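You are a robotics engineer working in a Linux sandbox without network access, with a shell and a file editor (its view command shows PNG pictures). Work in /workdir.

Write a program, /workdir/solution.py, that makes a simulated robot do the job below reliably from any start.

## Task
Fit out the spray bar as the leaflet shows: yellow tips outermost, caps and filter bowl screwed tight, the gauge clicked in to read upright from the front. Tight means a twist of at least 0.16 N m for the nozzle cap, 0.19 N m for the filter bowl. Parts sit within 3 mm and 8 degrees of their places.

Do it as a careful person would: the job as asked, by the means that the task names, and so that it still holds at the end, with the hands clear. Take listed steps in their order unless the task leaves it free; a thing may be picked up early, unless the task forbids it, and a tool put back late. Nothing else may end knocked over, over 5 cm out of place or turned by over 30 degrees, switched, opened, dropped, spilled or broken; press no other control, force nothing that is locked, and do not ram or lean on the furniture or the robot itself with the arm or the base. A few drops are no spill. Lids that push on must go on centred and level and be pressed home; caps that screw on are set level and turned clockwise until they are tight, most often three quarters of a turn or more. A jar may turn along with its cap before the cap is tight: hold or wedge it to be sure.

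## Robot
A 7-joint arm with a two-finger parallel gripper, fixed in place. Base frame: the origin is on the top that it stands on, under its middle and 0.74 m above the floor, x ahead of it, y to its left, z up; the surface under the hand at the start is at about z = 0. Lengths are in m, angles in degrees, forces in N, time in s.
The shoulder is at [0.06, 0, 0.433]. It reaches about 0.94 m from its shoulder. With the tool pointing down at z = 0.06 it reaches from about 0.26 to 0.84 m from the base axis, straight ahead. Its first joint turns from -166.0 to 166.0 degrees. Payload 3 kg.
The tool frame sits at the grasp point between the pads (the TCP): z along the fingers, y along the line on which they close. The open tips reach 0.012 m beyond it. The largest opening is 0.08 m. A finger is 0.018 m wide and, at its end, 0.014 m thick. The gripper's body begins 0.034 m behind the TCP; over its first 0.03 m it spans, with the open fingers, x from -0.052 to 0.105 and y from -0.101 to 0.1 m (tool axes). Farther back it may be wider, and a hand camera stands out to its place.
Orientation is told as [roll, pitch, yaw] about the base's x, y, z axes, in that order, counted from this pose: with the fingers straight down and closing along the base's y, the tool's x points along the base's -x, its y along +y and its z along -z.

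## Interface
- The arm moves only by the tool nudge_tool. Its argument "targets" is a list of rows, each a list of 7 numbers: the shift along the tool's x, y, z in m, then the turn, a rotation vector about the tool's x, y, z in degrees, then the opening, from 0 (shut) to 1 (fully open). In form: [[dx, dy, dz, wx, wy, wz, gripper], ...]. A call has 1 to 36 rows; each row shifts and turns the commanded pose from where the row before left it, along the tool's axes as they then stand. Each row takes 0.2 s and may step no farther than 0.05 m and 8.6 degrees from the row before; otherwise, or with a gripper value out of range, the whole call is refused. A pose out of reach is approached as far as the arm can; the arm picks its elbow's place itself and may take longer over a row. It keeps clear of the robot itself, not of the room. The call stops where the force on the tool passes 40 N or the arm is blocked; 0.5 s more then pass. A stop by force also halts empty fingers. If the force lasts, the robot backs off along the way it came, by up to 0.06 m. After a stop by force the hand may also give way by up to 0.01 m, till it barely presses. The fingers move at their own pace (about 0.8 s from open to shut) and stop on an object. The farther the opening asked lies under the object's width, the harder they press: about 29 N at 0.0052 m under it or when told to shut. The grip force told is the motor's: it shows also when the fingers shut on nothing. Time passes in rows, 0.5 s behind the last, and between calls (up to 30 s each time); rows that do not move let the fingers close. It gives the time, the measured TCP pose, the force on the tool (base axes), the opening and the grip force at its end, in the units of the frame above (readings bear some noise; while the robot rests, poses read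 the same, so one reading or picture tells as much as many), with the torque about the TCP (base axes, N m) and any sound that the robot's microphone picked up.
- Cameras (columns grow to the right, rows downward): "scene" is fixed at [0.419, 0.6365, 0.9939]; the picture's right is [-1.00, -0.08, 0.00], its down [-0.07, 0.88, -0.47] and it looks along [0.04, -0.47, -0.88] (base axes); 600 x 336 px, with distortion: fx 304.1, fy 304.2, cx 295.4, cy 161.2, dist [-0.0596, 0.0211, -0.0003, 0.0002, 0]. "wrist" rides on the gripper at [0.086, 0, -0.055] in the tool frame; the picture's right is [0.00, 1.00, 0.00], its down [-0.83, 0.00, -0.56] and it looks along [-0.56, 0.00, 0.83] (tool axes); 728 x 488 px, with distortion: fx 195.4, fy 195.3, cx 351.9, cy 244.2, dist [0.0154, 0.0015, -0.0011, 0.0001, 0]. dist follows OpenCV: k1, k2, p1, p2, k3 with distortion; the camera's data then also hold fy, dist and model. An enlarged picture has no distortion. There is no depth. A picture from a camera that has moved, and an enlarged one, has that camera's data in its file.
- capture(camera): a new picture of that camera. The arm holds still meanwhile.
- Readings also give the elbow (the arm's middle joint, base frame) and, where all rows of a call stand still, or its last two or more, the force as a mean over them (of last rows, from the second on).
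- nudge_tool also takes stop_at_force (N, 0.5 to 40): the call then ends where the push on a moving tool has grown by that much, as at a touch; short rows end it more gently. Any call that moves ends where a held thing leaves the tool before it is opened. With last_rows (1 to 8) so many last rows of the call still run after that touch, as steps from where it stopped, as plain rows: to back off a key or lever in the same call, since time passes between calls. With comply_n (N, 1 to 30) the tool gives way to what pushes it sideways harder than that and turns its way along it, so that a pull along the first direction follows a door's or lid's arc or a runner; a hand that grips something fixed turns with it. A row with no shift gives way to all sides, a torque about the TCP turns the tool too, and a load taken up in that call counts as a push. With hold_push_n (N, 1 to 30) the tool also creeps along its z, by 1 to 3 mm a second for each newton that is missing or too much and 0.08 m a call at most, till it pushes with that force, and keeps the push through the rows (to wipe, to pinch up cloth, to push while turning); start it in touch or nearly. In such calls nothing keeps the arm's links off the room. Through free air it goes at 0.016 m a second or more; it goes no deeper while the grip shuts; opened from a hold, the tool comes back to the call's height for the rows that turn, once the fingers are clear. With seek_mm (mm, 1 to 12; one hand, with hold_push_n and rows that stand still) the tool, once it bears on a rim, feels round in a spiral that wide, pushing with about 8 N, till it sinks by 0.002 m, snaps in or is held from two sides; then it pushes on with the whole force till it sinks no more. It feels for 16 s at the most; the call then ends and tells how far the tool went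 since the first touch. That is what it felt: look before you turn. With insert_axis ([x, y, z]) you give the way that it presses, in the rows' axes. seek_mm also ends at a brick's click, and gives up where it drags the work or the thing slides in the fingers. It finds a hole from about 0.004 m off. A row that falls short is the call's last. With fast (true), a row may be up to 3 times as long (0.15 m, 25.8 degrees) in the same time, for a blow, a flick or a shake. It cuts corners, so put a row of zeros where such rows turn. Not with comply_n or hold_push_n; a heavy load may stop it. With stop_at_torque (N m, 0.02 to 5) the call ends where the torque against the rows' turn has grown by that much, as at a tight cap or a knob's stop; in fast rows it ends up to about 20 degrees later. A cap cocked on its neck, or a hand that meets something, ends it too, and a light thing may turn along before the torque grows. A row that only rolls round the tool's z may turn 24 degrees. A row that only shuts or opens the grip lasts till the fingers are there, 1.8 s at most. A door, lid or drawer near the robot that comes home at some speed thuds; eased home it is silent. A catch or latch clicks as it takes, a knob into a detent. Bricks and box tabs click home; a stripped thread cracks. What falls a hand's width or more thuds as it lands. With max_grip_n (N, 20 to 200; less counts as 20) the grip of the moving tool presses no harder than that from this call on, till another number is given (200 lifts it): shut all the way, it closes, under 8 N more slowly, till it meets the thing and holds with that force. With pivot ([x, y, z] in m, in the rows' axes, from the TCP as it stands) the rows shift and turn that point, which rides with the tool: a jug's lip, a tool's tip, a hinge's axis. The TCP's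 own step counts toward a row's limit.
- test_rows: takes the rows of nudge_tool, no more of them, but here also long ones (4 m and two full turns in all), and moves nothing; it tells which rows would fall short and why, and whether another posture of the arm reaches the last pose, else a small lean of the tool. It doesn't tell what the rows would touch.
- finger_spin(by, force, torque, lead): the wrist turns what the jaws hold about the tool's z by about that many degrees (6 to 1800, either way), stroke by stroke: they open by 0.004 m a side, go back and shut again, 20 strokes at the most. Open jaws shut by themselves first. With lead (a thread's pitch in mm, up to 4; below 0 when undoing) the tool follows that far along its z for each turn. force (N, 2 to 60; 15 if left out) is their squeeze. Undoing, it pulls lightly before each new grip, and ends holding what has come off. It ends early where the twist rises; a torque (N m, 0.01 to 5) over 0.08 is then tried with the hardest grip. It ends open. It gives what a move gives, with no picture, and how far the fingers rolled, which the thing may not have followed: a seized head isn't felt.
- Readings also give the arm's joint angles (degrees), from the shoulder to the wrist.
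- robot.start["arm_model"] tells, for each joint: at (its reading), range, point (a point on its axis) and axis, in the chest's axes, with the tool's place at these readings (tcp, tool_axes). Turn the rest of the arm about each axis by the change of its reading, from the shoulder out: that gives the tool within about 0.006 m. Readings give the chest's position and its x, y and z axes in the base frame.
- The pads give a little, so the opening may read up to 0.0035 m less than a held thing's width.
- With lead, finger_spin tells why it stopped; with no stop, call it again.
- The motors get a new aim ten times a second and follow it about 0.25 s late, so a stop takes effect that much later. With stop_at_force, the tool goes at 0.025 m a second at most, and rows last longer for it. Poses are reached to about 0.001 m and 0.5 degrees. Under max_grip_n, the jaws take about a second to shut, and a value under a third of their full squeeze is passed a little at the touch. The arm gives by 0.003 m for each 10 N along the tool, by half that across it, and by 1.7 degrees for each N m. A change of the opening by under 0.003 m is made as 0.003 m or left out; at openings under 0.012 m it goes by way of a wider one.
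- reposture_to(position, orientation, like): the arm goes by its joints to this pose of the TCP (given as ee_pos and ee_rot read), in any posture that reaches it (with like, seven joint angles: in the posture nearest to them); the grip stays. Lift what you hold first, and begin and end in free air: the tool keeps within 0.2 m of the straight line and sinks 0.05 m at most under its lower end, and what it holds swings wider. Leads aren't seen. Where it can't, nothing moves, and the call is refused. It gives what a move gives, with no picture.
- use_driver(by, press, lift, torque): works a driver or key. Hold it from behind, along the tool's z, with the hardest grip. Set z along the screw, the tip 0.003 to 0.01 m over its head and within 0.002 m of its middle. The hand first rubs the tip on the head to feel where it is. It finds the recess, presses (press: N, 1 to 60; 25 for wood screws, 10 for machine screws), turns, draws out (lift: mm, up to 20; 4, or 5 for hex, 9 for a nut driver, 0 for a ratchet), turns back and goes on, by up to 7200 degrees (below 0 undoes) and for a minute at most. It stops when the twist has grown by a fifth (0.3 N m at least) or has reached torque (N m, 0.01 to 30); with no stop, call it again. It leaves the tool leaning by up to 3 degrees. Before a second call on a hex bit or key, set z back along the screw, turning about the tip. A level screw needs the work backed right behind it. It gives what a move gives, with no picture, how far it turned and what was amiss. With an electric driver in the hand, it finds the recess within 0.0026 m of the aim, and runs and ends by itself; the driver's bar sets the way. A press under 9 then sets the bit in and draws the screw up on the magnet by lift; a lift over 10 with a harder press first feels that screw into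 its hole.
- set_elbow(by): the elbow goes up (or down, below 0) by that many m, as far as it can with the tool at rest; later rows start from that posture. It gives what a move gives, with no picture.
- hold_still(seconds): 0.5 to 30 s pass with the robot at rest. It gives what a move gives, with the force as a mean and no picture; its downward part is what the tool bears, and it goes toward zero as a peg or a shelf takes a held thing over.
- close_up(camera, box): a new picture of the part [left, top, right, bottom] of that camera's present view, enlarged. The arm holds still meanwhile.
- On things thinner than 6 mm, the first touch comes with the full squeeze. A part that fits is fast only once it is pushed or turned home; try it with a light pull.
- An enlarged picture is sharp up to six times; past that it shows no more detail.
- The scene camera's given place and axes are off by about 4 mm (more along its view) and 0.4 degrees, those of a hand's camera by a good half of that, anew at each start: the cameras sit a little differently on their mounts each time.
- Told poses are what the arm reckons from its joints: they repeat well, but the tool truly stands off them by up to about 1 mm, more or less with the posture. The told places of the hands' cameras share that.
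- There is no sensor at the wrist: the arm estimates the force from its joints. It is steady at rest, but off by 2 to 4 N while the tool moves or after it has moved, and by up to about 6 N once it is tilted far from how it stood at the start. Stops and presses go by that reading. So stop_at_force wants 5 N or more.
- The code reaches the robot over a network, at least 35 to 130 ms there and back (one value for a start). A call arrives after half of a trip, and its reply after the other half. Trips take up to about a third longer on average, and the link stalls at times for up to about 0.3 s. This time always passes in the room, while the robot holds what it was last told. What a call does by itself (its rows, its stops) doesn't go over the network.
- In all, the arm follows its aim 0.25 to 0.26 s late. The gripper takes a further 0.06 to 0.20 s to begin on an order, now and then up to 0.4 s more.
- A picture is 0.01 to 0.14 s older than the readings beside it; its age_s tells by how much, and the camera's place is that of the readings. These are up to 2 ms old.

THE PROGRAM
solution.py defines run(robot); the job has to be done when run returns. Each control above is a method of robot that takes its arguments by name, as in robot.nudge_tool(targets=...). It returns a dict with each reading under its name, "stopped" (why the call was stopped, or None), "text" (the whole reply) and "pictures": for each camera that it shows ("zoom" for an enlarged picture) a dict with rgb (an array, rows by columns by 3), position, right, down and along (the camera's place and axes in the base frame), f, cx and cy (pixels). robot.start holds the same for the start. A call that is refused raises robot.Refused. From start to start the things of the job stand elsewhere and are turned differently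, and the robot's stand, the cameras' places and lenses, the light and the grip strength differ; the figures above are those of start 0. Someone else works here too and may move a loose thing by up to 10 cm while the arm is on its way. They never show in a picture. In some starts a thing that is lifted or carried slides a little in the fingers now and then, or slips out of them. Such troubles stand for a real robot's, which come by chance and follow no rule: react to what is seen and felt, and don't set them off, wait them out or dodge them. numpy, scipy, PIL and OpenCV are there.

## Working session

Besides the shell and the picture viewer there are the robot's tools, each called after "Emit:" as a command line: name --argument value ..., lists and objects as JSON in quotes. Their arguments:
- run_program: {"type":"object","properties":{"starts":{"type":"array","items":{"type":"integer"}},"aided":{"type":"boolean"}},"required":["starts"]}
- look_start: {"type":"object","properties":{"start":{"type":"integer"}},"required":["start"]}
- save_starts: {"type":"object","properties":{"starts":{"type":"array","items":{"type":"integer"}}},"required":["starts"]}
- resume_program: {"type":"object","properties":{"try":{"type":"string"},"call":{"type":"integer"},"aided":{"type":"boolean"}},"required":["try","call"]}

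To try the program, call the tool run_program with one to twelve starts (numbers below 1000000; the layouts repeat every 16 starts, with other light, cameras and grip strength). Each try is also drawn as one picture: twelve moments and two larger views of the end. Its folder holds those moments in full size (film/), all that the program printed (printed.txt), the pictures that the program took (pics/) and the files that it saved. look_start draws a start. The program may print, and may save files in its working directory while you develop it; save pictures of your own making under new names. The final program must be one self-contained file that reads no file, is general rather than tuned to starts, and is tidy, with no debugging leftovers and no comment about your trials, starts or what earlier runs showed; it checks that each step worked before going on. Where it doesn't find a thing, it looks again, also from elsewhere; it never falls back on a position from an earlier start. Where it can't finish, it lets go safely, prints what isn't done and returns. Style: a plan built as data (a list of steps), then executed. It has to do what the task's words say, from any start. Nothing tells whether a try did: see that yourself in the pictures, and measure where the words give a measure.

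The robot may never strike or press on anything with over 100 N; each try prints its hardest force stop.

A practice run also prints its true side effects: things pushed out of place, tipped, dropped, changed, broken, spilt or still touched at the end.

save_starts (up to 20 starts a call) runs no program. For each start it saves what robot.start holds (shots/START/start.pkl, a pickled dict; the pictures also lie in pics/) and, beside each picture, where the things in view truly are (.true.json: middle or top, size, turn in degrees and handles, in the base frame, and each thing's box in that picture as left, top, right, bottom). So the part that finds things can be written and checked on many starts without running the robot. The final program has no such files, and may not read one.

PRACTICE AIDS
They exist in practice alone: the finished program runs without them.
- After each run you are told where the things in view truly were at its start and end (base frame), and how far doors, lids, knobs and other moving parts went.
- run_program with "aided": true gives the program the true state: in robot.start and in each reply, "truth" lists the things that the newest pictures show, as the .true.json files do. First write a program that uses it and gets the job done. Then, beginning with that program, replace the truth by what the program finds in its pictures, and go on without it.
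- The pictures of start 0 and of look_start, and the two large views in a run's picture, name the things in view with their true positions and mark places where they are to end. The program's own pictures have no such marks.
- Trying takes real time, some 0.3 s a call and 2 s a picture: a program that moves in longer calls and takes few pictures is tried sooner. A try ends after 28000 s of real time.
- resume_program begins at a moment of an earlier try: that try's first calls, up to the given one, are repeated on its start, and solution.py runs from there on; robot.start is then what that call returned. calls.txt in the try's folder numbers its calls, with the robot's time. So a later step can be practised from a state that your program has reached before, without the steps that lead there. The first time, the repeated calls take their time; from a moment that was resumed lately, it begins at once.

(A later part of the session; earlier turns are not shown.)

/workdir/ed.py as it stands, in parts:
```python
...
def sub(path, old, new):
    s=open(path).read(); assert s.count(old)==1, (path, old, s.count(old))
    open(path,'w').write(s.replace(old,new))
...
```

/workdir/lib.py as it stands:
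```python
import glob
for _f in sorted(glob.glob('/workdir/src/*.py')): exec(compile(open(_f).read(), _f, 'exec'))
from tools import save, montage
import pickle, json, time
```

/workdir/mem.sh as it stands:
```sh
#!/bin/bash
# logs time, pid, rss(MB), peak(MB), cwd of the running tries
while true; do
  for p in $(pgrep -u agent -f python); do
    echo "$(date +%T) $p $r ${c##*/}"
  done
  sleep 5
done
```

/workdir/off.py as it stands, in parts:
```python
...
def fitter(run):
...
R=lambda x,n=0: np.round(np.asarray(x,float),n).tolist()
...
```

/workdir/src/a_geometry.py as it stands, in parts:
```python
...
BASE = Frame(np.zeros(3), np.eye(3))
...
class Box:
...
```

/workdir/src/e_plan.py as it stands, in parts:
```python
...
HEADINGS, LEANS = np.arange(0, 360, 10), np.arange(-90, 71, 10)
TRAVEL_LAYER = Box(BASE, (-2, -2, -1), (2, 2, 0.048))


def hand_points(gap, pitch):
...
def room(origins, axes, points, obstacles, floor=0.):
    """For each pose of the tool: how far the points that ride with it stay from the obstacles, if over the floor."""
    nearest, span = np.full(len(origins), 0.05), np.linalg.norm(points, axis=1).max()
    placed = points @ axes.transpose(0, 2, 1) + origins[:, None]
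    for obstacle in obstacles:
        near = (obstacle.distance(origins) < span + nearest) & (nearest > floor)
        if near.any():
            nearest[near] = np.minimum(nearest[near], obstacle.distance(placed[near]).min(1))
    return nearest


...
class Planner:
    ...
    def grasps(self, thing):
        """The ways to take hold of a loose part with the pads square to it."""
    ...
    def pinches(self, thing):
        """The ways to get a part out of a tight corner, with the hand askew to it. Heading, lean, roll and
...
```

```bash
cd /workdir && nohup ./mem.sh > /tmp/mem.log 2>&1 &
sleep 7; cat /tmp/mem.log; cat /workdir/src/c_bench.py
```

```text
14:41:13 avail 3593
14:41:18 avail 3592


# ---------------------------------------------------------------- the parts and the bar

@dataclass(eq=False)
class Kind:
    """A kind of part. Heights are in m from its foot; entry, catch and seat are heights of its foot above the bench."""
    name: str
    count: int
    shape: Shape            # as seen loose
    colour: str             # the mask that shows it
    mark: float             # the height of what that mask shows
    width: float            # where it is gripped
    grip: float             # the height for the middle of the pads
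    lowest: float           # the pads stay above this height
    entry: float            # where it begins to overlap what it goes onto
    catch: float            # below this it has found its way in
    seat: float             # where it belongs
    guide: tuple            # the shape of what it goes onto, and the height of that
    held: Shape = None      # as seen in the hand, if that differs
    fitted: Shape = None    # as seen on the bar, if that differs
    tilts: tuple = (0,)     # how far its axis rises when it lies on its side
    squeeze: float = 0.     # the opening that holds it
    torque: float = 0.      # the twist to screw it on with
    push: float = 7.        # the force to seat it with
    stride: float = 0.      # the opening with which the fingertips press it home
    slack: float = 0.       # how far it may tilt when it is let go on the bench
    play: float = 0.0006    # how far it may seem to shift in the fingers without having slid
    perch: float = 0.       # the height of its foot on a stand of its own

    def __post_init__(self):
        self.held, self.fitted = self.held or self.shape, self.fitted or self.shape
        self.waist = self.shape.z[np.abs(2 * self.shape.r - self.width) < 0.0006][[0, -1]]

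    def resting_poses(self, point, mark, support=0., tilts=()):
        """The ways a part may rest with its mark over a point: first upright, then upside down and on its side."""
        axes = [UP] if self in REVERSIBLE else [UP, -UP]
        axes += [level(heading) * np.cos(np.radians(tilt)) + UP * np.sin(np.radians(tilt))
                 for tilt in tilts or self.tilts for heading in range(0, 360, 15)]
        poses = [Pose(point - axis * mark, axis) for axis in axes]
        return [Pose(pose.foot + UP * (support - self.shape.lowest_point(pose)), pose.axis) for pose in poses]


STRAINER_HEAD = [(10.5, 24, 1), (10.5, 32, 1), (5.2, 32, 1), (5.2, 41, 1), (3.9, 43, 1), (0, 43, 1)]
TIP_OUTLINE = [(0, 0, 0), (10.5, 0, 1), (10.5, 3.1, 1), (9.7, 4, 1), (7.8, 4, 1), (7.8, 17.6, 1), (4.9, 22, 1), (2.5, 22, 1),
               (0, 22, 0)]
SEAL_OUTLINE = [(0, 0, 0), (9.9, 0, 1), (10.5, 0.6, 1), (10.5, 3.4, 1), (9.9, 4, 1)]
ELEMENT_HEAD = [(13, 42, 0), (13, 54.5, 1), (11.6, 56, 1), (0, 56, 1)]
PORT_BORE, NECK_BORE, COUPLER_BORE = (disc(7.05), 0.0735), (disc(13.6), 0.0590), (disc(5.3), 0.0650)
BARE_STRAINER = Shape('red', [(0, 24, 0), *STRAINER_HEAD])
SEALED_STRAINER = Shape('red', [(0, 24, 0), *STRAINER_HEAD[:2], (10.5, 35.4, 0), (9.9, 36, 0), (5.2, 36, 0), *STRAINER_HEAD[3:]])
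COVERED_STRAINER = Shape('red', [(0, 24, 0), *STRAINER_HEAD[:2], (10.5, 40, 0), (0, 40, 0)])
STANDING_ELEMENT = Shape('green', [(0, 20, 0), (13, 20, 0), *ELEMENT_HEAD], 0.08)

STRAINER = Kind('strainer', 4, Shape('red', [(0, 0, 0), (5.5, 0, 1), (6.5, 1.5, 1), (6.5, 6.2, 1), (6.5, 20, 0), (6.5, 24, 1),
                                             *STRAINER_HEAD]),
                'red', mark=0.031, width=0.021, grip=0.0335, lowest=0.025, entry=0.074, catch=0.060, seat=0.050,
                guide=PORT_BORE, fitted=BARE_STRAINER, tilts=(10,))
SEAL = Kind('seal', 4, Shape('dark', [*SEAL_OUTLINE, (0, 4, 1)], 0.25),
            'black', mark=0.003, width=0.021, grip=0.005, lowest=-0.002, entry=0.093, catch=0.089, seat=0.082,
            guide=(BARE_STRAINER, 0.050), tilts=(0,), squeeze=0.0195, slack=60, perch=0.015,
            held=Shape('dark', [(5.7, 0, 0), *SEAL_OUTLINE[1:], (5.7, 4, 1), (5.7, 0, 1)], 0.25),
            fitted=Band('dark', [*SEAL_OUTLINE, (5.2, 4, 1), (5.2, 9, 0), (3.9, 11, 0), (0, 11, 0)]))
YELLOW_TIP, BLUE_TIP = (
    Kind(f'{colour} tip', 2, Shape(colour, TIP_OUTLINE, flanks=False), colour, mark=0.010, width=0.0156, grip=0.014,
         lowest=0.0054, entry=0.093, catch=0.090, seat=0.086, guide=(SEALED_STRAINER, 0.050), tilts=(-10,), slack=22)
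    for colour in ('yellow', 'blue'))
CAP = Kind('cap', 4, Sleeve('dark', [(0, 0, 0), (16.4, 0, 1), (17.05, 2, 1), (17.05, 24.3, 1), (16.6, 25, 1), (16.6, 27, 1),
                                     (15.8, 28, 1), (0, 28, 1)]),
           'black', mark=0.020, width=0.034, grip=0.017, lowest=0.005, entry=0.108, catch=0.078, seat=0.0655,
           guide=(COVERED_STRAINER, 0.050), torque=0.28, slack=22, play=0.001)
ELEMENT = Kind('filter element', 1, Shape('green', [(0, 0, 0), (11.6, 0, 1), (13, 1.5, 1), (13, 14, 1), *ELEMENT_HEAD], 0.08),
               'green', mark=0.050, width=0.026, grip=0.046, lowest=0.036, entry=0.060, catch=0.052, seat=0.044,
               guide=NECK_BORE, fitted=STANDING_ELEMENT)
BOWL = Kind('filter bowl', 1, Shape('pale', [(0, 0, 0), (23.4, 0, 1), (23.4, 17.2, 1), (21.3, 17.2, 1), (21.2, 55.6, 1),
                                             (17.2, 60, 1), (13.9, 61, 1), (0, 61, 1)], 0.06),
            'pale', mark=0.025, width=0.0425, grip=0.040, lowest=0.025, entry=0.100, catch=0.064, seat=0.0515,
            guide=(STANDING_ELEMENT, 0.044), tilts=(-3, -56), torque=0.32, slack=10, play=0.0016)
GAUGE = Kind('gauge', 1, Dial('yellow', [(0, 0, 0), (3.8, 0, 1), (4.8, 1, 1), (4.8, 18, 1), (8, 18, 1), (8, 26, 1), (25, 26, 0),
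                                         (25, 48, 0), (0, 48, 0)]),
             'pale', mark=0.048, width=0.050, grip=0.039, lowest=0.028, entry=0.066, catch=0.056, seat=0.048,
             guide=COUPLER_BORE, tilts=(0, 38), push=26., stride=0.034, play=0., perch=0.007)
KINDS = (STRAINER, SEAL, YELLOW_TIP, BLUE_TIP, CAP, ELEMENT, GAUGE, BOWL)
REVERSIBLE = (SEAL, ELEMENT)

# The bar's frame: from the filter neck along the bar, and away from its label. Sockets: place, radius, top, bore.
SOCKETS = {'neck': (0., 0.018, 0.060, NECK_BORE), 'coupler': (0.337, 0.011, 0.066, COUPLER_BORE),
           **{f'port {k + 1}': (0.0745 + 0.065 * k, 0.015, 0.074, PORT_BORE) for k in range(4)}}
BAR_HEIGHT = 0.044
STEM_MARK, STEM_RADIUS = 0.018, 0.008


def patch(xs, ys, height=0.):
    return lattice(xs, ys, [height])


def rim(length, width):
    """Points round a rectangle on the bench."""
    return np.vstack([patch(np.linspace(-0.45, 0.45, 12) * length, [-width / 2, width / 2]),
                      patch([-length / 2, length / 2], np.linspace(-0.4, 0.4, 5) * width)])


# What the fixed things look like from above: points of one height each, their mask, and how much they count.
BAR_LOOK = [(patch(np.linspace(-0.015, 0.32, 14), [-0.01, 0.01], 0.045), 'grey', 1.),
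            (rim(0.416, 0.072) + (0.164, 0, 0), 'other', 1.),
            (rim(0.448, 0.104) + (0.164, 0, 0), 'bench', 1.),
            (patch([0.33, 0.337, 0.344], [-0.007, 0, 0.007], 0.06), 'yellow', 0.5)]
TRAY_LOOK = [(rim(0.19, 0.093), 'pale', 1.), (rim(0.218, 0.121), 'bench', 1.)]
LEAFLET_LOOK = [(patch(np.linspace(-0.205, 0.205, 24), [0.005, 0.03]), 'other', 1.),
                (patch(np.linspace(-0.2, 0.2, 24), [-0.005, -0.02]), 'bench', 1.),
                (patch([-0.23, -0.215, 0.215, 0.23], [0.005, 0.015]), 'bench', 0.3)]


class Overview:
    """The masks of several views, laid out on level planes."""
    CELL, CORNER, CELLS = 0.004, np.array([-0.6, -1.1]), np.array([450, 550])

    def __init__(self, views, tint):
        self.views, self.masks, self.planes = views, [sort_pixels(view, tint) for view in views], {}
        self.places = lattice(*map(np.arange, self.CELLS)) * self.CELL + self.CORNER

    def plane(self, colour, height):
        """Bench is what any view shows as bench; another colour has to show in all views."""
        if (colour, height) not in self.planes:
            points = np.c_[self.places, np.full(len(self.places), height)]
            seen, shown = np.zeros((2, len(points)))
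            for view, masks in zip(self.views, self.masks):
                pixels = view.project(points)
                free = ~view.cover([box.grown(0.002) for box in view.blockers + ROBOT_BODY[:2]])
                visible = ndimage.map_coordinates(free, pixels.T[::-1], order=0) & (view.camera.inner(points)[:, 2] > 0.05)
                seen += visible
                shown += visible * sample(np.float32(masks[colour]), pixels)
            plane = np.minimum(shown, 1) if colour == 'bench' else shown / np.maximum(seen, 1)
            self.planes[colour, height] = np.float32(plane).reshape(self.CELLS)
        return self.planes[colour, height]

    def scores(self, look, places, heading):
        total = 0.
        for points, colour, weight in look:
            cells = (places[:, None] + (points @ turn(UP * heading).T)[:, :2] - self.CORNER) / self.CELL
            total += weight * cv2.remap(self.plane(colour, points[0, 2]), np.float32(cells[..., ::-1]), None,
                                        cv2.INTER_LINEAR).mean(1)
        return total / sum(weight for _, _, weight in look)

    def match(self, look, places, headings):
        """The frame on the bench where a look fits best, and how well."""
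        for _ in range(2):
            scores = np.array([self.scores(look, places, heading) for heading in headings])
            row, column = np.unravel_index(scores.argmax(), scores.shape)
            place, heading = places[column], headings[row]
            places, headings = place + lattice(*[np.arange(-12, 13, 2) * MM] * 2), heading + np.arange(-3, 3.1, 0.5)
        return Frame.on_bench(*place, heading), scores.max()

    def where(self, colour, height, stride=2):
        """The places that show a colour."""
        shown = self.plane(colour, height)[::stride, ::stride] > 0.6
        return self.places.reshape(*self.CELLS, 2)[::stride, ::stride][shown]

    def bench_top(self):
        """The bench's top as a flat box."""
        green = cv2.morphologyEx(np.uint8(self.plane('bench', 0.) > 0.6), cv2.MORPH_OPEN, np.ones((5, 5)))
        labels, _ = ndimage.label(cv2.dilate(green, np.ones((7, 7))))
        largest = (labels == np.bincount(labels[labels > 0]).argmax()) & (green > 0)
        middle, size, heading = cv2.minAreaRect(np.float32(self.places[largest.ravel()]))
        return Box(Frame.on_bench(*middle, heading), np.r_[size, 0] / -2 - UP * 0.1, np.r_[size, 0] / 2)


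# ---------------------------------------------------------------- what stands where

@dataclass(eq=False)
class Thing:
    kind: Kind
    pose: Pose
    socket: str = None
    floor: float = 0.

    @property
    def solid(self):
        return Cylinder(self.pose, self.kind.shape.radius, self.kind.shape.height)

    @property
    def shape(self):
        return self.kind.fitted if self.socket else self.kind.shape

    def settle(self):
        """Raises a pose that was measured as sunk into the floor."""
        self.pose = Pose(self.pose.foot + UP * max(self.floor - self.kind.shape.lowest_point(self.pose), 0), self.pose.axis)


class Bench:
    """The fixed things, the loose parts and the parts on the bar."""

    def __init__(self, views):
        self.tint = bench_tint(views)
        overview = Overview(views, self.tint)
        self.top = overview.bench_top()
        places = overview.where('grey', 0.045)
        places = places[self.holds(places)]
        if not len(places):
            raise Trouble('the spray bar was not found')
        self.bar, bar_score = overview.match(BAR_LOOK, places, np.arange(0, 360, 3))
        heading = bearing(self.bar.axes[:, 0])
        around = self.bar.outer(patch(np.arange(-0.45, 0.65, 0.008), np.arange(-0.3, 0.3, 0.008)))[:, :2]
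        tray, tray_score = overview.match(TRAY_LOOK, around, heading + np.arange(-90, 90, 6))
        behind = self.bar.outer(patch(np.arange(-0.3, 0.6, 0.008), np.arange(0.06, 0.33, 0.008)))[:, :2]
        leaflet, leaflet_score = overview.match(LEAFLET_LOOK, behind, heading + np.arange(-30, 31, 3))
        if min(bar_score, tray_score, leaflet_score) < 0.7:
            raise Trouble('the spray bar, the tray or the leaflet was not found')
        self.tray = Box(tray, (-0.102, -0.053, 0), (0.102, 0.053, 0.005))
        self.leaflet = [Box(leaflet @ Frame(np.zeros(3), turn([-30, 0, 0])), (-0.215, -0.003, 0), (0.215, 0.008, 0.31)),
                        Box(leaflet, (-0.215, 0, 0), (0.215, 0.196, 0.003))]
        self.loose, self.fitted, self.doubted, self.perches, self.handled = [], [], [], [], set()
        self.elusive, self.refuted = None, []

    def holds(self, places, margin=0.):
        """Which places lie on the bench's top."""
        return (np.abs(self.top.frame.inner(np.c_[places, 0 * places[:, 0]]))[:, :2] < self.top.high[:2] - margin).all(1)

    def socket(self, name, height=0.):
        return Pose(self.bar.outer([SOCKETS[name][0], 0, height]), UP)

    def slabs(self):
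        """The fixed things with a flat top: the bar, its foot plate, the tray and the foot of the gauge's stand."""
        return [Box(self.bar, (-0.025, -0.022, 0), (0.357, 0.021, BAR_HEIGHT)),
                Box(self.bar, (-0.051, -0.043, 0), (0.379, 0.043, 0.004)), self.tray,
                *(Box(BASE.shifted(place), (-0.032, -0.032, 0), (0.032, 0.032, 0.005))
                  for kind, place in self.perches if kind is GAUGE)]

    def fittings(self):
        """The sockets on top of the bar, the hose barb at its end and the two dark feet under it."""
        level_ones = [((-0.052, 0, 0.022), 0, 0.011, 0.027),
                      ((0.037, -0.025, 0.008), 90, 0.014, 0.05), ((0.307, -0.025, 0.008), 90, 0.014, 0.05)]
        return [*(Cylinder(self.socket(name), radius, top) for name, (_, radius, top, _) in SOCKETS.items()),
                *(Cylinder(Pose(np.array(end), level(heading)).outer(self.bar), *size) for end, heading, *size in level_ones)]

    def posts(self):
        """What rises from the stands: the gauge's holder, the pegs of the seals and the cups across from them."""
        posts = []
        for kind, place in self.perches:
            across = self.tray.frame.axes[:, 1] * np.sign(self.tray.frame.inner(place)[1])
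            posts += [Cylinder(Pose(place - across * offset, UP), radius, height) for offset, radius, height in
                      ([(0, 0.011, 0.028)] if kind is GAUGE else [(0, 0.0075, 0.015), (0, 0.0045, 0.025), (0.052, 0.012, 0.02)])]
        return posts

    def walls(self):
        """Walls are taken to stand at every edge of the bench but the robot's."""
        robot = self.top.frame.inner(np.zeros(3))
        sides = sorted(np.vstack([np.eye(3)[:2], -np.eye(3)[:2]]), key=lambda side: np.abs(side) @ self.top.high - side @ robot)
        return [Box(self.top.frame.shifted(self.top.frame.axes @ side * (np.abs(side) @ self.top.high + 2)), [-2] * 3, [2] * 3)
                for side in sides[1:]]

    def obstacles(self, but=None, floor=0.):
        """Everything that stands on or round the bench, but what shares the axis of a given pose.
        Tops that are no higher than a given floor count as a little lower."""
        solids = [*self.fittings(), *self.posts(), *(thing.solid for thing in self.loose + self.fitted + self.doubted)]
        solids = [solid for solid in solids if but is None or np.linalg.norm((solid.pose.foot - but.foot)[:2]) > 0.005]
        slabs = [Box(slab.frame, slab.low, slab.high - UP * 0.008 * (slab.high[2] < floor + 0.001)) for slab in self.slabs()]
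        return [*solids, *slabs, *self.leaflet, *self.walls(), *ROBOT_BODY]

    def screens(self, eye, point, radius, but=None):
        """What may stand in the way of a look at a ball round a point."""
        return [solid for solid in self.obstacles(but or Pose(point, UP)) if solid.hides(eye, point[None], radius)]

    def align_bar(self, sightings):
        """Lays the bar's frame through the sockets that were seen, given as (name, place)."""
        along = np.array([SOCKETS[name][0] for name, _ in sightings])
        if len(along) < 3 or np.ptp(along) < 0.12:
            raise Trouble('the sockets of the spray bar were not found')
        places = np.array([place[:2] for _, place in sightings])
        heading = bearing((along - along.mean()) @ places)
        self.bar = Frame.on_bench(*np.median(places - along[:, None] * level(heading)[:2], 0), heading)

    def floor(self, point):
        """The height of the top that lies under a point."""
        return max([slab.high[2] for slab in self.slabs()
                    if slab.high[2] < point[2] and slab.distance(point * (1, 1, 0)) < 0.002], default=0.)

    def is_perched(self, kind, point):
        """Whether a part at a point sits on its stand. Each stand is known by the part that was first seen on it."""
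        gaps = [np.linalg.norm((place - point)[:2]) for other, place in self.perches if other is kind]
        unknown = len(gaps) < kind.count and (kind is GAUGE or self.tray.distance(point * (1, 1, 0)) < 0.003)
        return kind.perch > 0 and (unknown or min(gaps, default=1) < 0.005)

    def supports(self, kind, view, pixel, mark):
        """The heights that a part may rest at if its mark lies at a pixel."""
        if self.is_perched(kind, view.point_at(pixel, kind.perch + mark)):
            return [kind.perch]
        low, high = (self.floor(view.point_at(pixel, height + min(mark, 0.03))) for height in (0.004, BAR_HEIGHT))
        return [low, high] if high == BAR_HEIGHT and kind in self.handled else [low]

    @staticmethod
    def candidates(kind, view, pixel, mark, support, tilts=()):
        """The resting poses of a part whose mark lies at a pixel, each shifted onto the edges, with its score."""
        for pose in kind.resting_poses(view.point_at(pixel, support + mark), mark, support, tilts):
            shift = view.point_at(pixel, pose.at(mark)[2]) - pose.at(mark)
            yield kind.shape.search(Pose(pose.foot + shift, pose.axis), view, 0.014)

    def identify(self, kind, view, pixel, mark):
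        """The best pose of a part whose mark lies at a pixel, and its quality."""
        shape, fits, others = kind.shape, [], []
        for support in self.supports(kind, view, pixel, mark):
            for pose, score in self.candidates(kind, view, pixel, mark, support):
                if pose.axis[2] < 0.999:
                    others.append((pose, score))
                    continue
                fits.append(shape.fit(pose, view, (0.004, 0.004, 0.002)))
                if fits[-1][1] > 0.85:
                    return fits[-1]
        for pose, _ in sorted(others, key=lambda found: -found[1])[:3]:
            pose, quality = shape.fit(pose, view, (0.004, 0.004, 0.001), (3, 3, 10) if pose.is_lying else (0, 0, 0))
            fits.append((pose, quality - 0.08))
        if kind is self.elusive:
            fits = [(pose, quality - 0.15 * self.proved_wrong(pose))
                    for pose, quality in fits + self.leaning_fits(kind, view, pixel, mark)]
        return max(fits, key=lambda fitted: fitted[1])

    def leaning_fits(self, kind, view, pixel, mark):
        """Poses at any tilt, with their qualities, for a part that may lean on something."""
        tilts = range(0 if kind in REVERSIBLE else -60, 61, 20)
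        found = self.candidates(kind, view, pixel, mark, self.floor(view.point_at(pixel, 0.02)), tilts)
        fits = [kind.held.fit(pose, view, (0.004, 0.004, 0.004), (12, 12, 12))
                for pose, _ in sorted(found, key=lambda found: -found[1])[:8]]
        return [(pose, quality - 0.1) for pose, quality in fits]

    def proved_wrong(self, pose):
        """Whether a closer look has shown in this step that no part has such a pose."""
        return any(abs(wrong.axis @ pose.axis) > 0.96 and np.linalg.norm(wrong.foot - pose.foot) < 0.008
                   for wrong in self.refuted)

    def at_hand(self, kind):
        return [thing for thing in self.loose if thing.kind is kind]

    def missing(self, kind):
        return kind.count - sum(thing.kind is kind for thing in self.loose + self.fitted)

    def notice(self, view, zoom, but=None):
        """Brings the list of loose parts up to date with a whole picture; zoom gives enlarged views of it.
        Only parts of a kind that has been handled can have come to lie on the bar."""
        masks = sort_pixels(view, self.tint)
        screens = view.cover([box.grown(0.003) for box in (*view.blockers, *ROBOT_BODY[:2], *self.leaflet)])
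        body, plate, *stands = (slab.grown(0.002) for slab in self.slabs())
        flanks = view.cover([body]) & ~view.cover([body], BAR_HEIGHT)
        for kind in KINDS:
            neutral = kind.colour in ('black', 'pale')
            fittings, bar = (view.cover(solids, -0.005 if neutral else kind.mark)
                             for solids in (self.fittings(), [body] + [plate] * neutral))
            look_alikes = {GAUGE: stands[:1], BOWL: stands}.get(kind, [])
            hidden = screens | fittings | view.cover([stand.grown(0.006) for stand in look_alikes])
            mask = ndimage.binary_fill_holes(masks[kind.colour]) & ~hidden
            doubtful = [thing for thing in self.at_hand(kind)
                        if thing is not but and self.looks_amiss(thing, view, hidden | bar)]
            self.loose = [thing for thing in self.loose if thing not in doubtful]
            passed_over = flanks & neutral if kind in self.handled and kind.colour != 'pale' else bar
            self.find_new(kind, view, zoom, mask & ~passed_over, kind.mark, min(kind.shape.radius, 0.015))
            for thing in doubtful:
                spot = view.cover([thing.solid])
                if self.missing(kind) and self.is_vacant(thing.pose.at(kind.mark)) and (spot & mask).sum() > 0.1 * spot.sum():
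                    self.loose.append(thing)
        self.find_new(GAUGE, view, zoom, masks['yellow'] & ~screens & ~view.cover(self.fittings()), STEM_MARK, STEM_RADIUS)

    def looks_amiss(self, thing, view, hidden):
        """Whether a part's place is in plain view, but the part doesn't show there."""
        shape, spot = thing.shape, view.cover([thing.solid])
        others = view.cover([other.solid for other in self.loose + self.fitted if other is not thing])
        if not view.shows(thing.solid.skin(1)).all() or (spot & (hidden | others)).sum() > 0.2 * spot.sum() \
                or np.linalg.norm(thing.pose.foot - view.camera.origin) > 0.4:
            return False
        return shape.likeness(shape.search(thing.pose, view, 0.006)[0], view) < 0.55

    def is_vacant(self, point):
        return all(np.linalg.norm(point - thing.pose.at(thing.kind.mark)) > 0.014 for thing in self.loose)

    def find_new(self, kind, view, zoom, mask, mark, size):
        """Looks closely at the blobs of about that size which no known part accounts for."""
        for _ in range(12):
            if not self.missing(kind):
                return
            known = [thing.solid.grown(0.004) for thing in self.loose + self.fitted + self.doubted
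                     if thing.kind.colour == kind.colour or kind.colour in ('black', 'pale')]
            mask = mask & ~view.cover(known)
            depth = ndimage.gaussian_filter(ndimage.distance_transform_edt(mask), 1)
            peaks = np.argwhere((depth == ndimage.maximum_filter(depth, 7)) & (depth > 0.9))[:, ::-1]
            points = np.array([view.point_at(peak, mark) for peak in peaks]).reshape(-1, 3)
            sizes = (depth[peaks[:, 1], peaks[:, 0]] + 0.7) / np.array([view.pixels_per_metre(point) for point in points])
            likely = np.flatnonzero(self.holds(points[:, :2], 0.008) & (sizes > 0.45 * size) & (sizes < 2.2 * kind.shape.radius))
            if not len(likely):
                return
            index = likely[sizes[likely].argmax()]
            close = zoom(points[index], 0.06 + 1.5 * kind.shape.height)
            close.blockers += self.screens(close.camera.origin, points[index], kind.shape.height)
            pose, quality = self.identify(kind, close, close.project(points[index]), mark)
            pose = kind.shape.righted(pose, close)
            middle = pose.at(kind.shape.height / 2)
            thing = Thing(kind, pose, floor=self.floor(np.r_[middle[:2], kind.shape.lowest_point(pose) + 0.008]))
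            if quality > (0.66 if kind.colour == 'black' else 0.55) and self.is_vacant(pose.at(kind.mark)) \
                    and close.shows(thing.solid.skin(0.01) + UP * 0.003).mean() > 0.5 \
                    and self.holds(middle[None, :2], 0.008)[0]:
                self.loose.append(thing)
                if self.is_perched(kind, pose.foot) \
                        and all(np.linalg.norm((place - pose.foot)[:2]) > 0.02 for _, place in self.perches):
                    self.perches.append((kind, pose.foot * (1, 1, 0)))
            spot = view.cover([Cylinder(Pose(points[index] - UP * size, UP), 1.3 * size, 2 * size)])
            mask = mask & ~spot
```

Emit:
run_program --starts '[225,236,237,238]' --aided false

```text
start 225: the program ran to its end; ended at 1713 s after 925 calls; force stops 0; side effects: none; picture: runs/056_start225/film.png
truly, at the start (base frame, m): nozzle strainer middle [0.747, -0.488, 0.022], turned -161.0 degrees; nozzle seal middle [0.787, -0.284, 0.017], turned 180.0 degrees; yellow spray tip middle [0.146, -0.166, 0.011], turned -109.0 degrees; nozzle strainer middle [0.733, -0.197, 0.022], turned -104.0 degrees; nozzle seal middle [0.742, -0.284, 0.017], turned 180.0 degrees; blue spray tip middle [-0.067, -0.384, 0.011], turned -167.0 degrees; nozzle strainer middle [0.565, -0.183, 0.022], turned -172.0 degrees; nozzle seal middle [0.697, -0.284, 0.017], turned 180.0 degrees; blue spray tip middle [0.123, -0.223, 0.011], turned -152.0 degrees; nozzle strainer middle [0.321, -0.204, 0.022], turned 72.0 degrees; nozzle seal middle [0.652, -0.284, 0.017], turned 180.0 degrees; filter element middle [0.602, -0.348, 0.028], turned -172.0 degrees; nozzle cap middle [0.178, -0.47, 0.014], turned -168.0 degrees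; nozzle cap middle [-0.008, -0.317, 0.014], turned 74.0 degrees; nozzle cap middle [0.105, -0.325, 0.014], turned -168.0 degrees; filter bowl middle [0.424, -0.172, 0.023], turned -97.0 degrees
truly, at the end (base frame, m): yellow spray tip middle [0.268, -0.3, 0.097], turned -129.0 degrees; blue spray tip middle [0.333, -0.3, 0.097], turned -107.0 degrees; blue spray tip middle [0.398, -0.3, 0.097], turned -163.0 degrees; yellow spray tip middle [0.463, -0.3, 0.097], turned -131.0 degrees; filter element middle [0.538, -0.3, 0.072], turned -172.0 degrees; nozzle cap middle [0.463, -0.3, 0.079], turned 152.0 degrees; nozzle cap middle [0.333, -0.3, 0.08], turned 122.0 degrees; nozzle cap middle [0.398, -0.3, 0.079], turned 162.0 degrees; nozzle cap middle [0.268, -0.3, 0.079], turned 152.0 degrees; filter bowl middle [0.537, -0.3, 0.082], turned 145.0 degrees; pressure gauge middle [0.2, -0.3, 0.072], turned 180.0 degrees; leaflet middle [0.468, -0.53, 0.133], turned -173.0 degrees

start 236: the program ran to its end; ended at 1502 s after 831 calls; force stops 0; side effects: none; picture: runs/056_start236/film.png
truly, at the start (base frame, m): nozzle strainer middle [0.623, 0.408, 0.022], turned -72.0 degrees; nozzle seal middle [0.687, 0.286, 0.017], turned -135.0 degrees; yellow spray tip middle [0.144, -0.162, 0.011], turned -147.0 degrees; nozzle strainer middle [0.685, 0.0, 0.022], turned 96.0 degrees; nozzle seal middle [0.655, 0.254, 0.017], turned -135.0 degrees; blue spray tip middle [0.062, -0.235, 0.011], turned -144.0 degrees; nozzle strainer middle [0.776, 0.056, 0.022], turned -20.0 degrees; nozzle seal middle [0.623, 0.222, 0.017], turned -135.0 degrees; blue spray tip middle [0.17, -0.198, 0.011], turned -157.0 degrees; nozzle strainer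 middle [0.676, 0.097, 0.022], turned 13.0 degrees; nozzle seal middle [0.591, 0.19, 0.017], turned -135.0 degrees; yellow spray tip middle [0.052, -0.169, 0.011], turned -107.0 degrees; filter element middle [0.364, 0.136, 0.028], turned 27.0 degrees; nozzle cap middle [0.316, -0.215, 0.014], turned -153.0 degrees; nozzle cap middle [0.225, -0.25, 0.014], turned -74.0 degrees; nozzle cap middle [0.261, -0.3, 0.014], turned -25.0 degrees
truly, at the end (base frame, m): yellow spray tip middle [0.469, 0.044, 0.097], turned -68.0 degrees; blue spray tip middle [0.377, -0.048, 0.097], turned -65.0 degrees; blue spray tip middle [0.422, -0.002, 0.097], turned -68.0 degrees; yellow spray tip middle [0.331, -0.093, 0.097], turned -48.0 degrees; filter element middle [0.521, 0.097, 0.072], turned 18.0 degrees; nozzle cap middle [0.469, 0.045, 0.079], turned 163.0 degrees; nozzle cap middle [0.423, -0.001, 0.079], turned 90.0 degrees; nozzle cap middle [0.377, -0.047, 0.079], turned -80.0 degrees; nozzle cap middle [0.331, -0.093, 0.08], turned -57.0 degrees; filter bowl middle [0.521, 0.097, 0.082], turned -157.0 degrees; pressure gauge middle [0.283, -0.141, 0.072], turned -136.0 degrees; leaflet middle [0.558, -0.23, 0.133], turned -138.0 degrees

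start 237: the program ran to its end; ended at 1546 s after 846 calls; force stops 0; side effects: none; picture: runs/056_start237/film.png
truly, at the start (base frame, m): nozzle strainer middle [0.875, -0.194, 0.022], turned 116.0 degrees; nozzle seal middle [0.787, -0.284, 0.017], turned 180.0 degrees; yellow spray tip middle [0.18, -0.366, 0.011], turned -157.0 degrees; nozzle strainer middle [0.555, -0.156, 0.022], turned 177.0 degrees; nozzle seal middle [0.742, -0.284, 0.017], turned 180.0 degrees; blue spray tip middle [0.079, -0.195, 0.011], turned 174.0 degrees; nozzle strainer middle [0.539, -0.429, 0.022], turned -90.0 degrees; nozzle seal middle [0.697, -0.284, 0.017], turned 180.0 degrees; blue spray tip middle [0.132, -0.247, 0.011], turned -5.0 degrees; nozzle strainer middle [0.406, -0.413, 0.022], turned -102.0 degrees; nozzle seal middle [0.652, -0.284, 0.017], turned 180.0 degrees; yellow spray tip middle [0.028, -0.26, 0.011], turned -159.0 degrees; filter element middle [0.367, -0.154, 0.028], turned -13.0 degrees; nozzle cap middle [0.065, -0.319, 0.014], turned -180.0 degrees; nozzle cap middle [0.01, -0.338, 0.014], turned 166.0 degrees; nozzle cap middle [0.07, -0.407, 0.014], turned -176.0 degrees
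truly, at the end (base frame, m): yellow spray tip middle [0.463, -0.3, 0.097], turned -112.0 degrees; blue spray tip middle [0.333, -0.3, 0.097], turned 44.0 degrees; blue spray tip middle [0.398, -0.3, 0.097], turned -45.0 degrees; yellow spray tip middle [0.269, -0.3, 0.097], turned -119.0 degrees; filter element middle [0.538, -0.3, 0.072], turned -13.0 degrees; nozzle cap middle [0.463, -0.3, 0.079], turned 159.0 degrees; nozzle cap middle [0.268, -0.3, 0.079], turned 79.0 degrees; nozzle cap middle [0.398, -0.3, 0.079], turned 133.0 degrees; nozzle cap middle [0.333, -0.3, 0.079], turned 120.0 degrees; filter bowl middle [0.537, -0.3, 0.082], turned 108.0 degrees; pressure gauge middle [0.2, -0.3, 0.072], turned -180.0 degrees; leaflet middle [0.375, -0.569, 0.133], turned 180.0 degrees

start 238: the program ran to its end; ended at 1638 s after 852 calls; force stops 0; side effects: none; picture: runs/056_start238/film.png
truly, at the start (base frame, m): nozzle strainer middle [0.447, 0.313, 0.022], turned 92.0 degrees; nozzle seal middle [0.758, 0.356, 0.017], turned -135.0 degrees; yellow spray tip middle [0.264, -0.058, 0.011], turned -138.0 degrees; nozzle strainer middle [0.527, 0.312, 0.022], turned -104.0 degrees; nozzle seal middle [0.726, 0.324, 0.017], turned -135.0 degrees; nozzle strainer middle [0.741, 0.117, 0.022], turned -102.0 degrees; nozzle seal middle [0.694, 0.293, 0.017], turned -135.0 degrees; blue spray tip middle [0.322, -0.026, 0.011], turned -133.0 degrees; nozzle strainer middle [0.581, 0.021, 0.022], turned -49.0 degrees; nozzle seal middle [0.662, 0.261, 0.017], turned -135.0 degrees; filter element middle [0.371, 0.032, 0.028], turned 93.0 degrees; nozzle cap middle [0.402, -0.177, 0.014], turned -104.0 degrees; nozzle cap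 middle [0.235, -0.222, 0.014], turned -157.0 degrees; nozzle cap middle [0.4, -0.275, 0.014], turned -120.0 degrees; nozzle cap middle [0.319, -0.166, 0.014], turned -112.0 degrees; filter bowl middle [0.452, 0.212, 0.023], turned 11.0 degrees
truly, at the end (base frame, m): yellow spray tip middle [0.539, 0.116, 0.097], turned -157.0 degrees; blue spray tip middle [0.493, 0.07, 0.097], turned -100.0 degrees; blue spray tip middle [0.448, 0.024, 0.097], turned 38.0 degrees; yellow spray tip middle [0.401, -0.023, 0.097], turned -51.0 degrees; filter element middle [0.592, 0.168, 0.072], turned 133.0 degrees; nozzle cap middle [0.539, 0.115, 0.079], turned -168.0 degrees; nozzle cap middle [0.402, -0.022, 0.079], turned 149.0 degrees; nozzle cap middle [0.448, 0.024, 0.079], turned 169.0 degrees; nozzle cap middle [0.494, 0.069, 0.079], turned -151.0 degrees; filter bowl middle [0.592, 0.168, 0.082], turned -166.0 degrees; pressure gauge middle [0.354, -0.071, 0.072], turned -135.0 degrees; leaflet middle [0.667, -0.137, 0.133], turned -135.0 degrees
```

```bash
cd /workdir && for p in 17474 17480 17488 17492; do echo "== $p"; grep " $p " /tmp/mem.log | awk '{if($4>last+15){print; last=$4}}'; done; for d in runs/056_*; do echo $d $(stat -c %y $d/solution.py | cut -c12-19) $(stat -c %y $d/pics | cut -c12-19); done; cat dev_wrap.py | head -80; cat build.sh
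```

```text
== 17474
14:42:03 17474 90 90 
14:42:13 17474 107 107 
14:42:18 17474 137 137 
14:42:23 17474 133 185 
14:43:25 17474 170 216 
== 17480
14:42:03 17480 90 91 
14:42:13 17480 111 111 
14:42:18 17480 156 185 
14:43:56 17480 170 215 
15:00:03 17480 365 403 
15:00:14 17480 444 495 
15:00:19 17480 459 591 
15:00:24 17480 582 676 
15:00:29 17480 955 1085 
== 17488
14:42:03 17488 90 91 
14:42:13 17488 111 111 
14:42:18 17488 156 185 
14:43:35 17488 198 214 
14:48:45 17488 198 237 
14:48:50 17488 327 379 
14:48:55 17488 716 839 
14:54:36 17488 1029 1084 
== 17492
14:42:03 17492 90 91 
14:42:13 17492 107 107 
14:42:18 17492 124 124 
14:42:24 17492 149 185 
14:43:51 17492 187 202 
14:45:09 17492 206 223 
14:52:57 17492 142 587 
14:53:18 17492 142 677 
14:53:23 17492 920 1086 
runs/056_start225 14:42:01 15:06:11
runs/056_start236 14:42:00 15:03:32
runs/056_start237 14:42:01 15:04:25
runs/056_start238 14:42:01 15:05:34


# ======== dev only
_R = lambda x, n=1: np.round(np.asarray(x, float), n).tolist()
def _fmt(x):
    if isinstance(x, Pose): return f"P{_R(x.foot * 1e3)}" + ('' if x.axis[2] > .99999 else f"ax{_R(x.axis, 3)}")
    if isinstance(x, Way): return f"Way({'ASKEW ' * x.askew}at {_R(x.goal.origin * 1e3)} h{x.heading % 360:.0f} l{np.degrees(np.arctan2(-x.goal.axes[2, 0], -x.goal.axes[2, 2])):.0f} hov{_R(x.hover * 1e3, 0)} c{x.cost:.2f} q{_R(x.posture, 0)})"
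    if isinstance(x, Frame): return f"F{_R(x.origin * 1e3)} h{(bearing(x.axes[:, 1]) - 90) % 360:.1f}"
    if isinstance(x, Thing): return x.kind.name + _fmt(x.pose)
    if isinstance(x, Kind): return x.name
    if isinstance(x, Shape): return 'S' + x.channel
    if isinstance(x, (tuple, list)): return '(' + ' '.join(map(_fmt, x)) + ')'
    if isinstance(x, np.ndarray): return str(_R(x, 3))
    if isinstance(x, (float, np.floating)): return f'{x:.3g}'
    if isinstance(x, View): return 'view'
    if callable(x): return 'fn'
    return str(x)
_T = {}
def _true(c):
    L = _T['tap'].truth
    L = L.get('things', []) if isinstance(L, dict) else L
    L = [t for t in L if 'centre' in t]
    if not L: return ''
    t = min(L, key=lambda t: np.linalg.norm(t['centre'] - c))
    return f" TRUE {t['name'].split()[-1]} d{_R((t['centre'] - c) * 1e3)} tilt {t.get('tilt')} yaw {t.get('yaw')}" if np.linalg.norm(t['centre'] - c) < .03 else ' TRUE none'
def _wrap(cls, name, enter=False, after=None):
    f = getattr(cls, name)
    def g(self, *a, **k):
        if enter: _T['tap'].note('>', name, _fmt(a))
        t = _time.process_time()
        try: r = f(self, *a, **k)
        except Trouble as e:
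            if not getattr(e, 'said', 0): _T['tap'].note('!! TROUBLE in', name, e); e.said = 1
            raise
        if after: _T['tap'].note(name, after(self, r, *a))
        elif not enter: _T['tap'].note(name, _fmt(a), '->', _fmt(r), f'{_time.process_time() - t:.1f}s' if _time.process_time() - t > 1 else '')
        return r
    setattr(cls, name, g)
_look = Arm.look
def _look2(self, point=None, width=None):
    import sys
    keep = self.picture; got = []
    self.picture = lambda *a: got.append(keep(*a)) or got[0]
    try: v = _look(self, point, width)
    finally: del self.picture
    pic = dict(got[0]); pic['jpg'] = cv2.imencode('.jpg', pic.pop('rgb'), [cv2.IMWRITE_JPEG_QUALITY, 97, cv2.IMWRITE_JPEG_SAMPLING_FACTOR, cv2.IMWRITE_JPEG_SAMPLING_FACTOR_444])[1]
    _pickle.dump(dict(name=sys._getframe(1).f_code.co_name, pic=pic, camera=v.camera.__dict__, tool=v.tool.__dict__, gap=self.gap, point=point, call=_T['tap'].n, truth=_T['tap'].truth), _T['views']); _T['views'].flush()
    return v
Arm.look = _look2
_fit = Shape.fit
def _fit2(self, pose, view, *a, **k):
    r = _fit(self, pose, view, *a, **k)
    _pickle.dump(dict(fit=_T['tap'].n, shape=(self.channel, np.c_[self.r * 1e3, self.z * 1e3, np.r_[0, self.coloured]], self.contrast, self.flanks), start=pose.__dict__, pose=r[0].__dict__, q=r[1]), _T['views'])
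    return r
Shape.fit = _fit2
for _n in ('fit', 'take', 'put', 'set_down', 'lower', 'look_at', 'screw', 'recover', 'press_home', 'inspect', 'lift_off', 'retire', 'search'): _wrap(Fitter, _n, True)
for _n in ('choose', 'way_to_socket', 'push_down', 'sight_sockets'): _wrap(Fitter, _n)
_wrap(Shape, 'locate', after=lambda sh, r, p, *a: _fmt(sh) + _fmt(p) + '->' + _fmt(r[:2]) + _true(r[0].at(sh.height / 2)))
def _likes(cls):
    f = cls.likeness
    def g(self, pose, view):
        r = _T['like'] = f(self, pose, view); _T['pose'] = pose; return r
    cls.likeness = g
_likes(Shape); _likes(Dial)
_wrap(Fitter, 'measure_load', after=lambda s, r: f"like {_T['like']:.2f} d{_R((_T['pose'].inner(s.arm.tool).foot - s.load.held.foot) * 1e3)} " + _fmt(s.load.held) + f' lean {upright_lean(s.load.held):.1f} tilt {angle_between(s.load.held.outer(s.arm.tool).axis, UP):.1f}' + _true(s.load.held.outer(s.arm.tool).at(s.load.kind.shape.height / 2)) + (f' needle {bearing(s.arm.tool.axes @ s.load.needle) - bearing(s.bench.bar.axes[:, 0]):.1f}' if s.load.needle is not None else ''))
_wrap(Bench, 'identify', after=lambda s, r, k, *a: k.name + _fmt(r))
_wrap(Bench, 'notice', after=lambda s, r, *a: ' '.join(str(sum(t.kind is k for t in s.loose)) for k in KINDS))
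_wrap(Bench, 'align_bar', after=lambda s, r, S: _fmt(s.bar) + str([(n, _R(s.bar.inner(p) * 1e3 - (SOCKETS[n][0] * 1e3, 0, SOCKETS[n][3][1] * 1e3))) for n, p in S]))
def _dump(s, r):
    b = s.bench
    _pickle.dump(dict(start={k: v for k, v in _T['tap'].start.items() if k != 'truth'}, tint=b.tint, bar=b.bar.__dict__, boxes=[(x.frame.__dict__, x.low, x.high) for x in (b.top, b.tray, *b.leaflet)],
                      loose=[(t.kind.name, t.pose.__dict__) for t in b.loose], perches=[(k.name, p) for k, p in b.perches]), open('bench.pkl', 'wb'))
    return _fmt(b.loose) + ' mount ' + str(_R(s.arm.mount.origin * 1e3, 2))
_wrap(Fitter, 'survey', after=_dump)
_run = run
def run(robot):
    _T['tap'] = Tap(robot); _T['views'] = open('views.pkl', 'wb')
    try: _run(_T['tap'])
    finally: _T['views'].close()
#!/bin/sh
# build.sh            -> dev build (logs);  build.sh extra.py -> dev build with an extra file;  build.sh final -> clean build
cd /workdir
if [ "$1" = final ]; then cat src/*.py > solution.py; else cat src/*.py dev_common.py dev_wrap.py "$@" > solution.py; fi
python -m py_compile solution.py
```

```bash
cd /workdir && grep -l "pinches" t*.py off.py 2>/dev/null; cat off.py; cat ed.py; ls runs/*/bench.pkl | tail -20
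```

```text
t22.py
"""offline planner harness: fitter('runs/X') -> Fitter with the surveyed bench"""
from lib import *
class Stub:
    Refused=Exception
    def __init__(s,start): s.start=start
def fitter(run):
    d=pickle.load(open(run+'/bench.pkl','rb'))
    f=Fitter(Stub(d['start'])); b=Bench.__new__(Bench)
    b.tint=d['tint']; b.bar=Frame(**d['bar']); b.top,b.tray,*b.leaflet=[Box(Frame(**fr),lo,hi) for fr,lo,hi in d['boxes']]
    L=b.leaflet[1].frame; b.leaflet=[Box(L @ Frame(np.zeros(3), turn([-30, 0, 0])), (-0.215, -0.003, 0), (0.215, 0.008, 0.31)),Box(L, (-0.215, 0, 0), (0.215, 0.196, 0.003))]
    K={k.name:k for k in KINDS}
    b.loose=[Thing(K[n],Pose(**p)) for n,p in d['loose']]; b.fitted=[]; b.doubted=[]; b.handled=set(); b.elusive=None; b.refuted=[]
    b.perches=[(K[n],p) for n,p in d['perches']] if 'perches' in d else [(t.kind,t.pose.foot*(1,1,0)) for t in b.loose if t.kind.perch]
    for t in b.loose: t.floor=.005*bool(t.kind.perch)
    f.bench=b; f.planner=Planner(f.arm,b); return f
R=lambda x,n=0: np.round(np.asarray(x,float),n).tolist()
def fw(x): return f"h{x.heading%360:.0f} l{np.degrees(np.arctan2(-x.goal.axes[2,0],-x.goal.axes[2,2])):.0f} hov{R(x.hover*1e3)} c{x.cost:.2f} q{R(x.posture)}"
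def near(f,x,y): return min(f.bench.loose,key=lambda t:np.linalg.norm(t.pose.foot[:2]-(x,y)))
A,B,C,D,E,F=[f'/workdir/src/{x}.py' for x in 'a_geometry b_vision c_bench d_arm e_plan f_work'.split()]
W='/workdir/dev_wrap.py'
def sub(path, old, new):
    s=open(path).read(); assert s.count(old)==1, (path, old, s.count(old))
    open(path,'w').write(s.replace(old,new))
def between(path, a, b, new):
    """replaces from a up to (not including) b"""
    s=open(path).read(); assert s.count(a)==1, (a, s.count(a)); i=s.index(a); j=s.index(b,i+1) if b else len(s)
    open(path,'w').write(s[:i]+new+s[j:])
runs/046_start123/bench.pkl
runs/047_start128/bench.pkl
runs/047_start129/bench.pkl
runs/047_start130/bench.pkl
runs/047_start131/bench.pkl
runs/047_start132/bench.pkl
runs/047_start133/bench.pkl
runs/047_start134/bench.pkl
runs/047_start135/bench.pkl
runs/047_start136/bench.pkl
runs/047_start137/bench.pkl
runs/047_start138/bench.pkl
runs/047_start139/bench.pkl
runs/048_start146/bench.pkl
runs/049_start117/bench.pkl
runs/049_start123/bench.pkl
runs/049_start124/bench.pkl
runs/049_start126/bench.pkl
runs/052_start214/bench.pkl
runs/052_start218/bench.pkl
```

```bash
cd /workdir && head -12 lib.py; cat > t56.py <<'EOF'
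from off import *
import tracemalloc, time, sys
tracemalloc.start()
for run in sys.argv[1:]:
    f=fitter(run)
    out=[]
    for t in list(f.bench.loose):
        tracemalloc.reset_peak(); t0=time.process_time(); w=f.planner.grasps(t); a=tracemalloc.get_traced_memory()[1]/1e6
        out.append((a,time.process_time()-t0))
    print(run,'grasps peak',R(np.max(out,0),1))
    for t in f.bench.loose[:12:4]:
        f.planner.chance=np.random.default_rng(0)
        tracemalloc.reset_peak(); t0=time.process_time(); w=f.planner.pinches(t)
        print('  pinch',t.kind.name,len(w),R(sum(x.cost for x in w),4),int(tracemalloc.get_traced_memory()[1]/1e6),'MB',R(time.process_time()-t0,1))
EOF
python t56.py runs/047_start129 runs/047_start131
```

```text
import glob
for _f in sorted(glob.glob('/workdir/src/*.py')): exec(compile(open(_f).read(), _f, 'exec'))
from tools import save, montage
import pickle, json, time
runs/047_start129 grasps peak [69.6, 4.2]
  pinch strainer 200 -2409.0011 992 MB 32.2
  pinch strainer 200 -2369.959 992 MB 43.5
  pinch blue tip 200 -2389.0872 992 MB 28.5
runs/047_start131 grasps peak [72.1, 4.1]
  pinch strainer 200 -2395.9694 992 MB 47.6
  pinch seal 200 -2022.5234 992 MB 45.6
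  pinch blue tip 200 -2046.3733 992 MB 48.1
```

```bash
cd /workdir && python - <<'EOF'
from ed import *
sub(E, '''    nearest, span = np.full(len(origins), 0.05), np.linalg.norm(points, axis=1).max()
    placed =''', '''    if len(origins) > 1 and len(origins) * len(points) > POINTS_AT_ONCE:
        halves = zip(np.array_split(origins, 2), np.array_split(axes, 2))
        return np.concatenate([room(*half, points, obstacles, floor) for half in halves])
    nearest, span = np.full(len(origins), 0.05), np.linalg.norm(points, axis=1).max()
    placed =''')
sub(E, '''TRAVEL_LAYER = Box(BASE, (-2, -2, -1), (2, 2, 0.048))
''', '''TRAVEL_LAYER = Box(BASE, (-2, -2, -1), (2, 2, 0.048))
POINTS_AT_ONCE = 100_000  # bounds the memory that a search for room takes
''')
EOF
python t56.py runs/047_start129 runs/047_start131
```

```text
runs/047_start129 grasps peak [16.4, 5.6]
  pinch strainer 200 -2409.0011 87 MB 34.8
  pinch strainer 200 -2369.959 86 MB 44.6
  pinch blue tip 200 -2389.0872 86 MB 25.2
runs/047_start131 grasps peak [16.5, 3.0]
  pinch strainer 200 -2395.9694 87 MB 31.2
  pinch seal 200 -2022.5234 88 MB 30.8
  pinch blue tip 200 -2046.3733 84 MB 34.3
```

```bash
cd /workdir && cp -r src src_bak12 && ./build.sh final && wc -l solution.py && awk 'length>130' solution.py | wc -l && grep -c "print(" solution.py && md5sum solution.py && : > /tmp/mem.log
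```

```text
2106 solution.py
0
1
c5c1612a973413b436180a4dc7fb5551  solution.py
```

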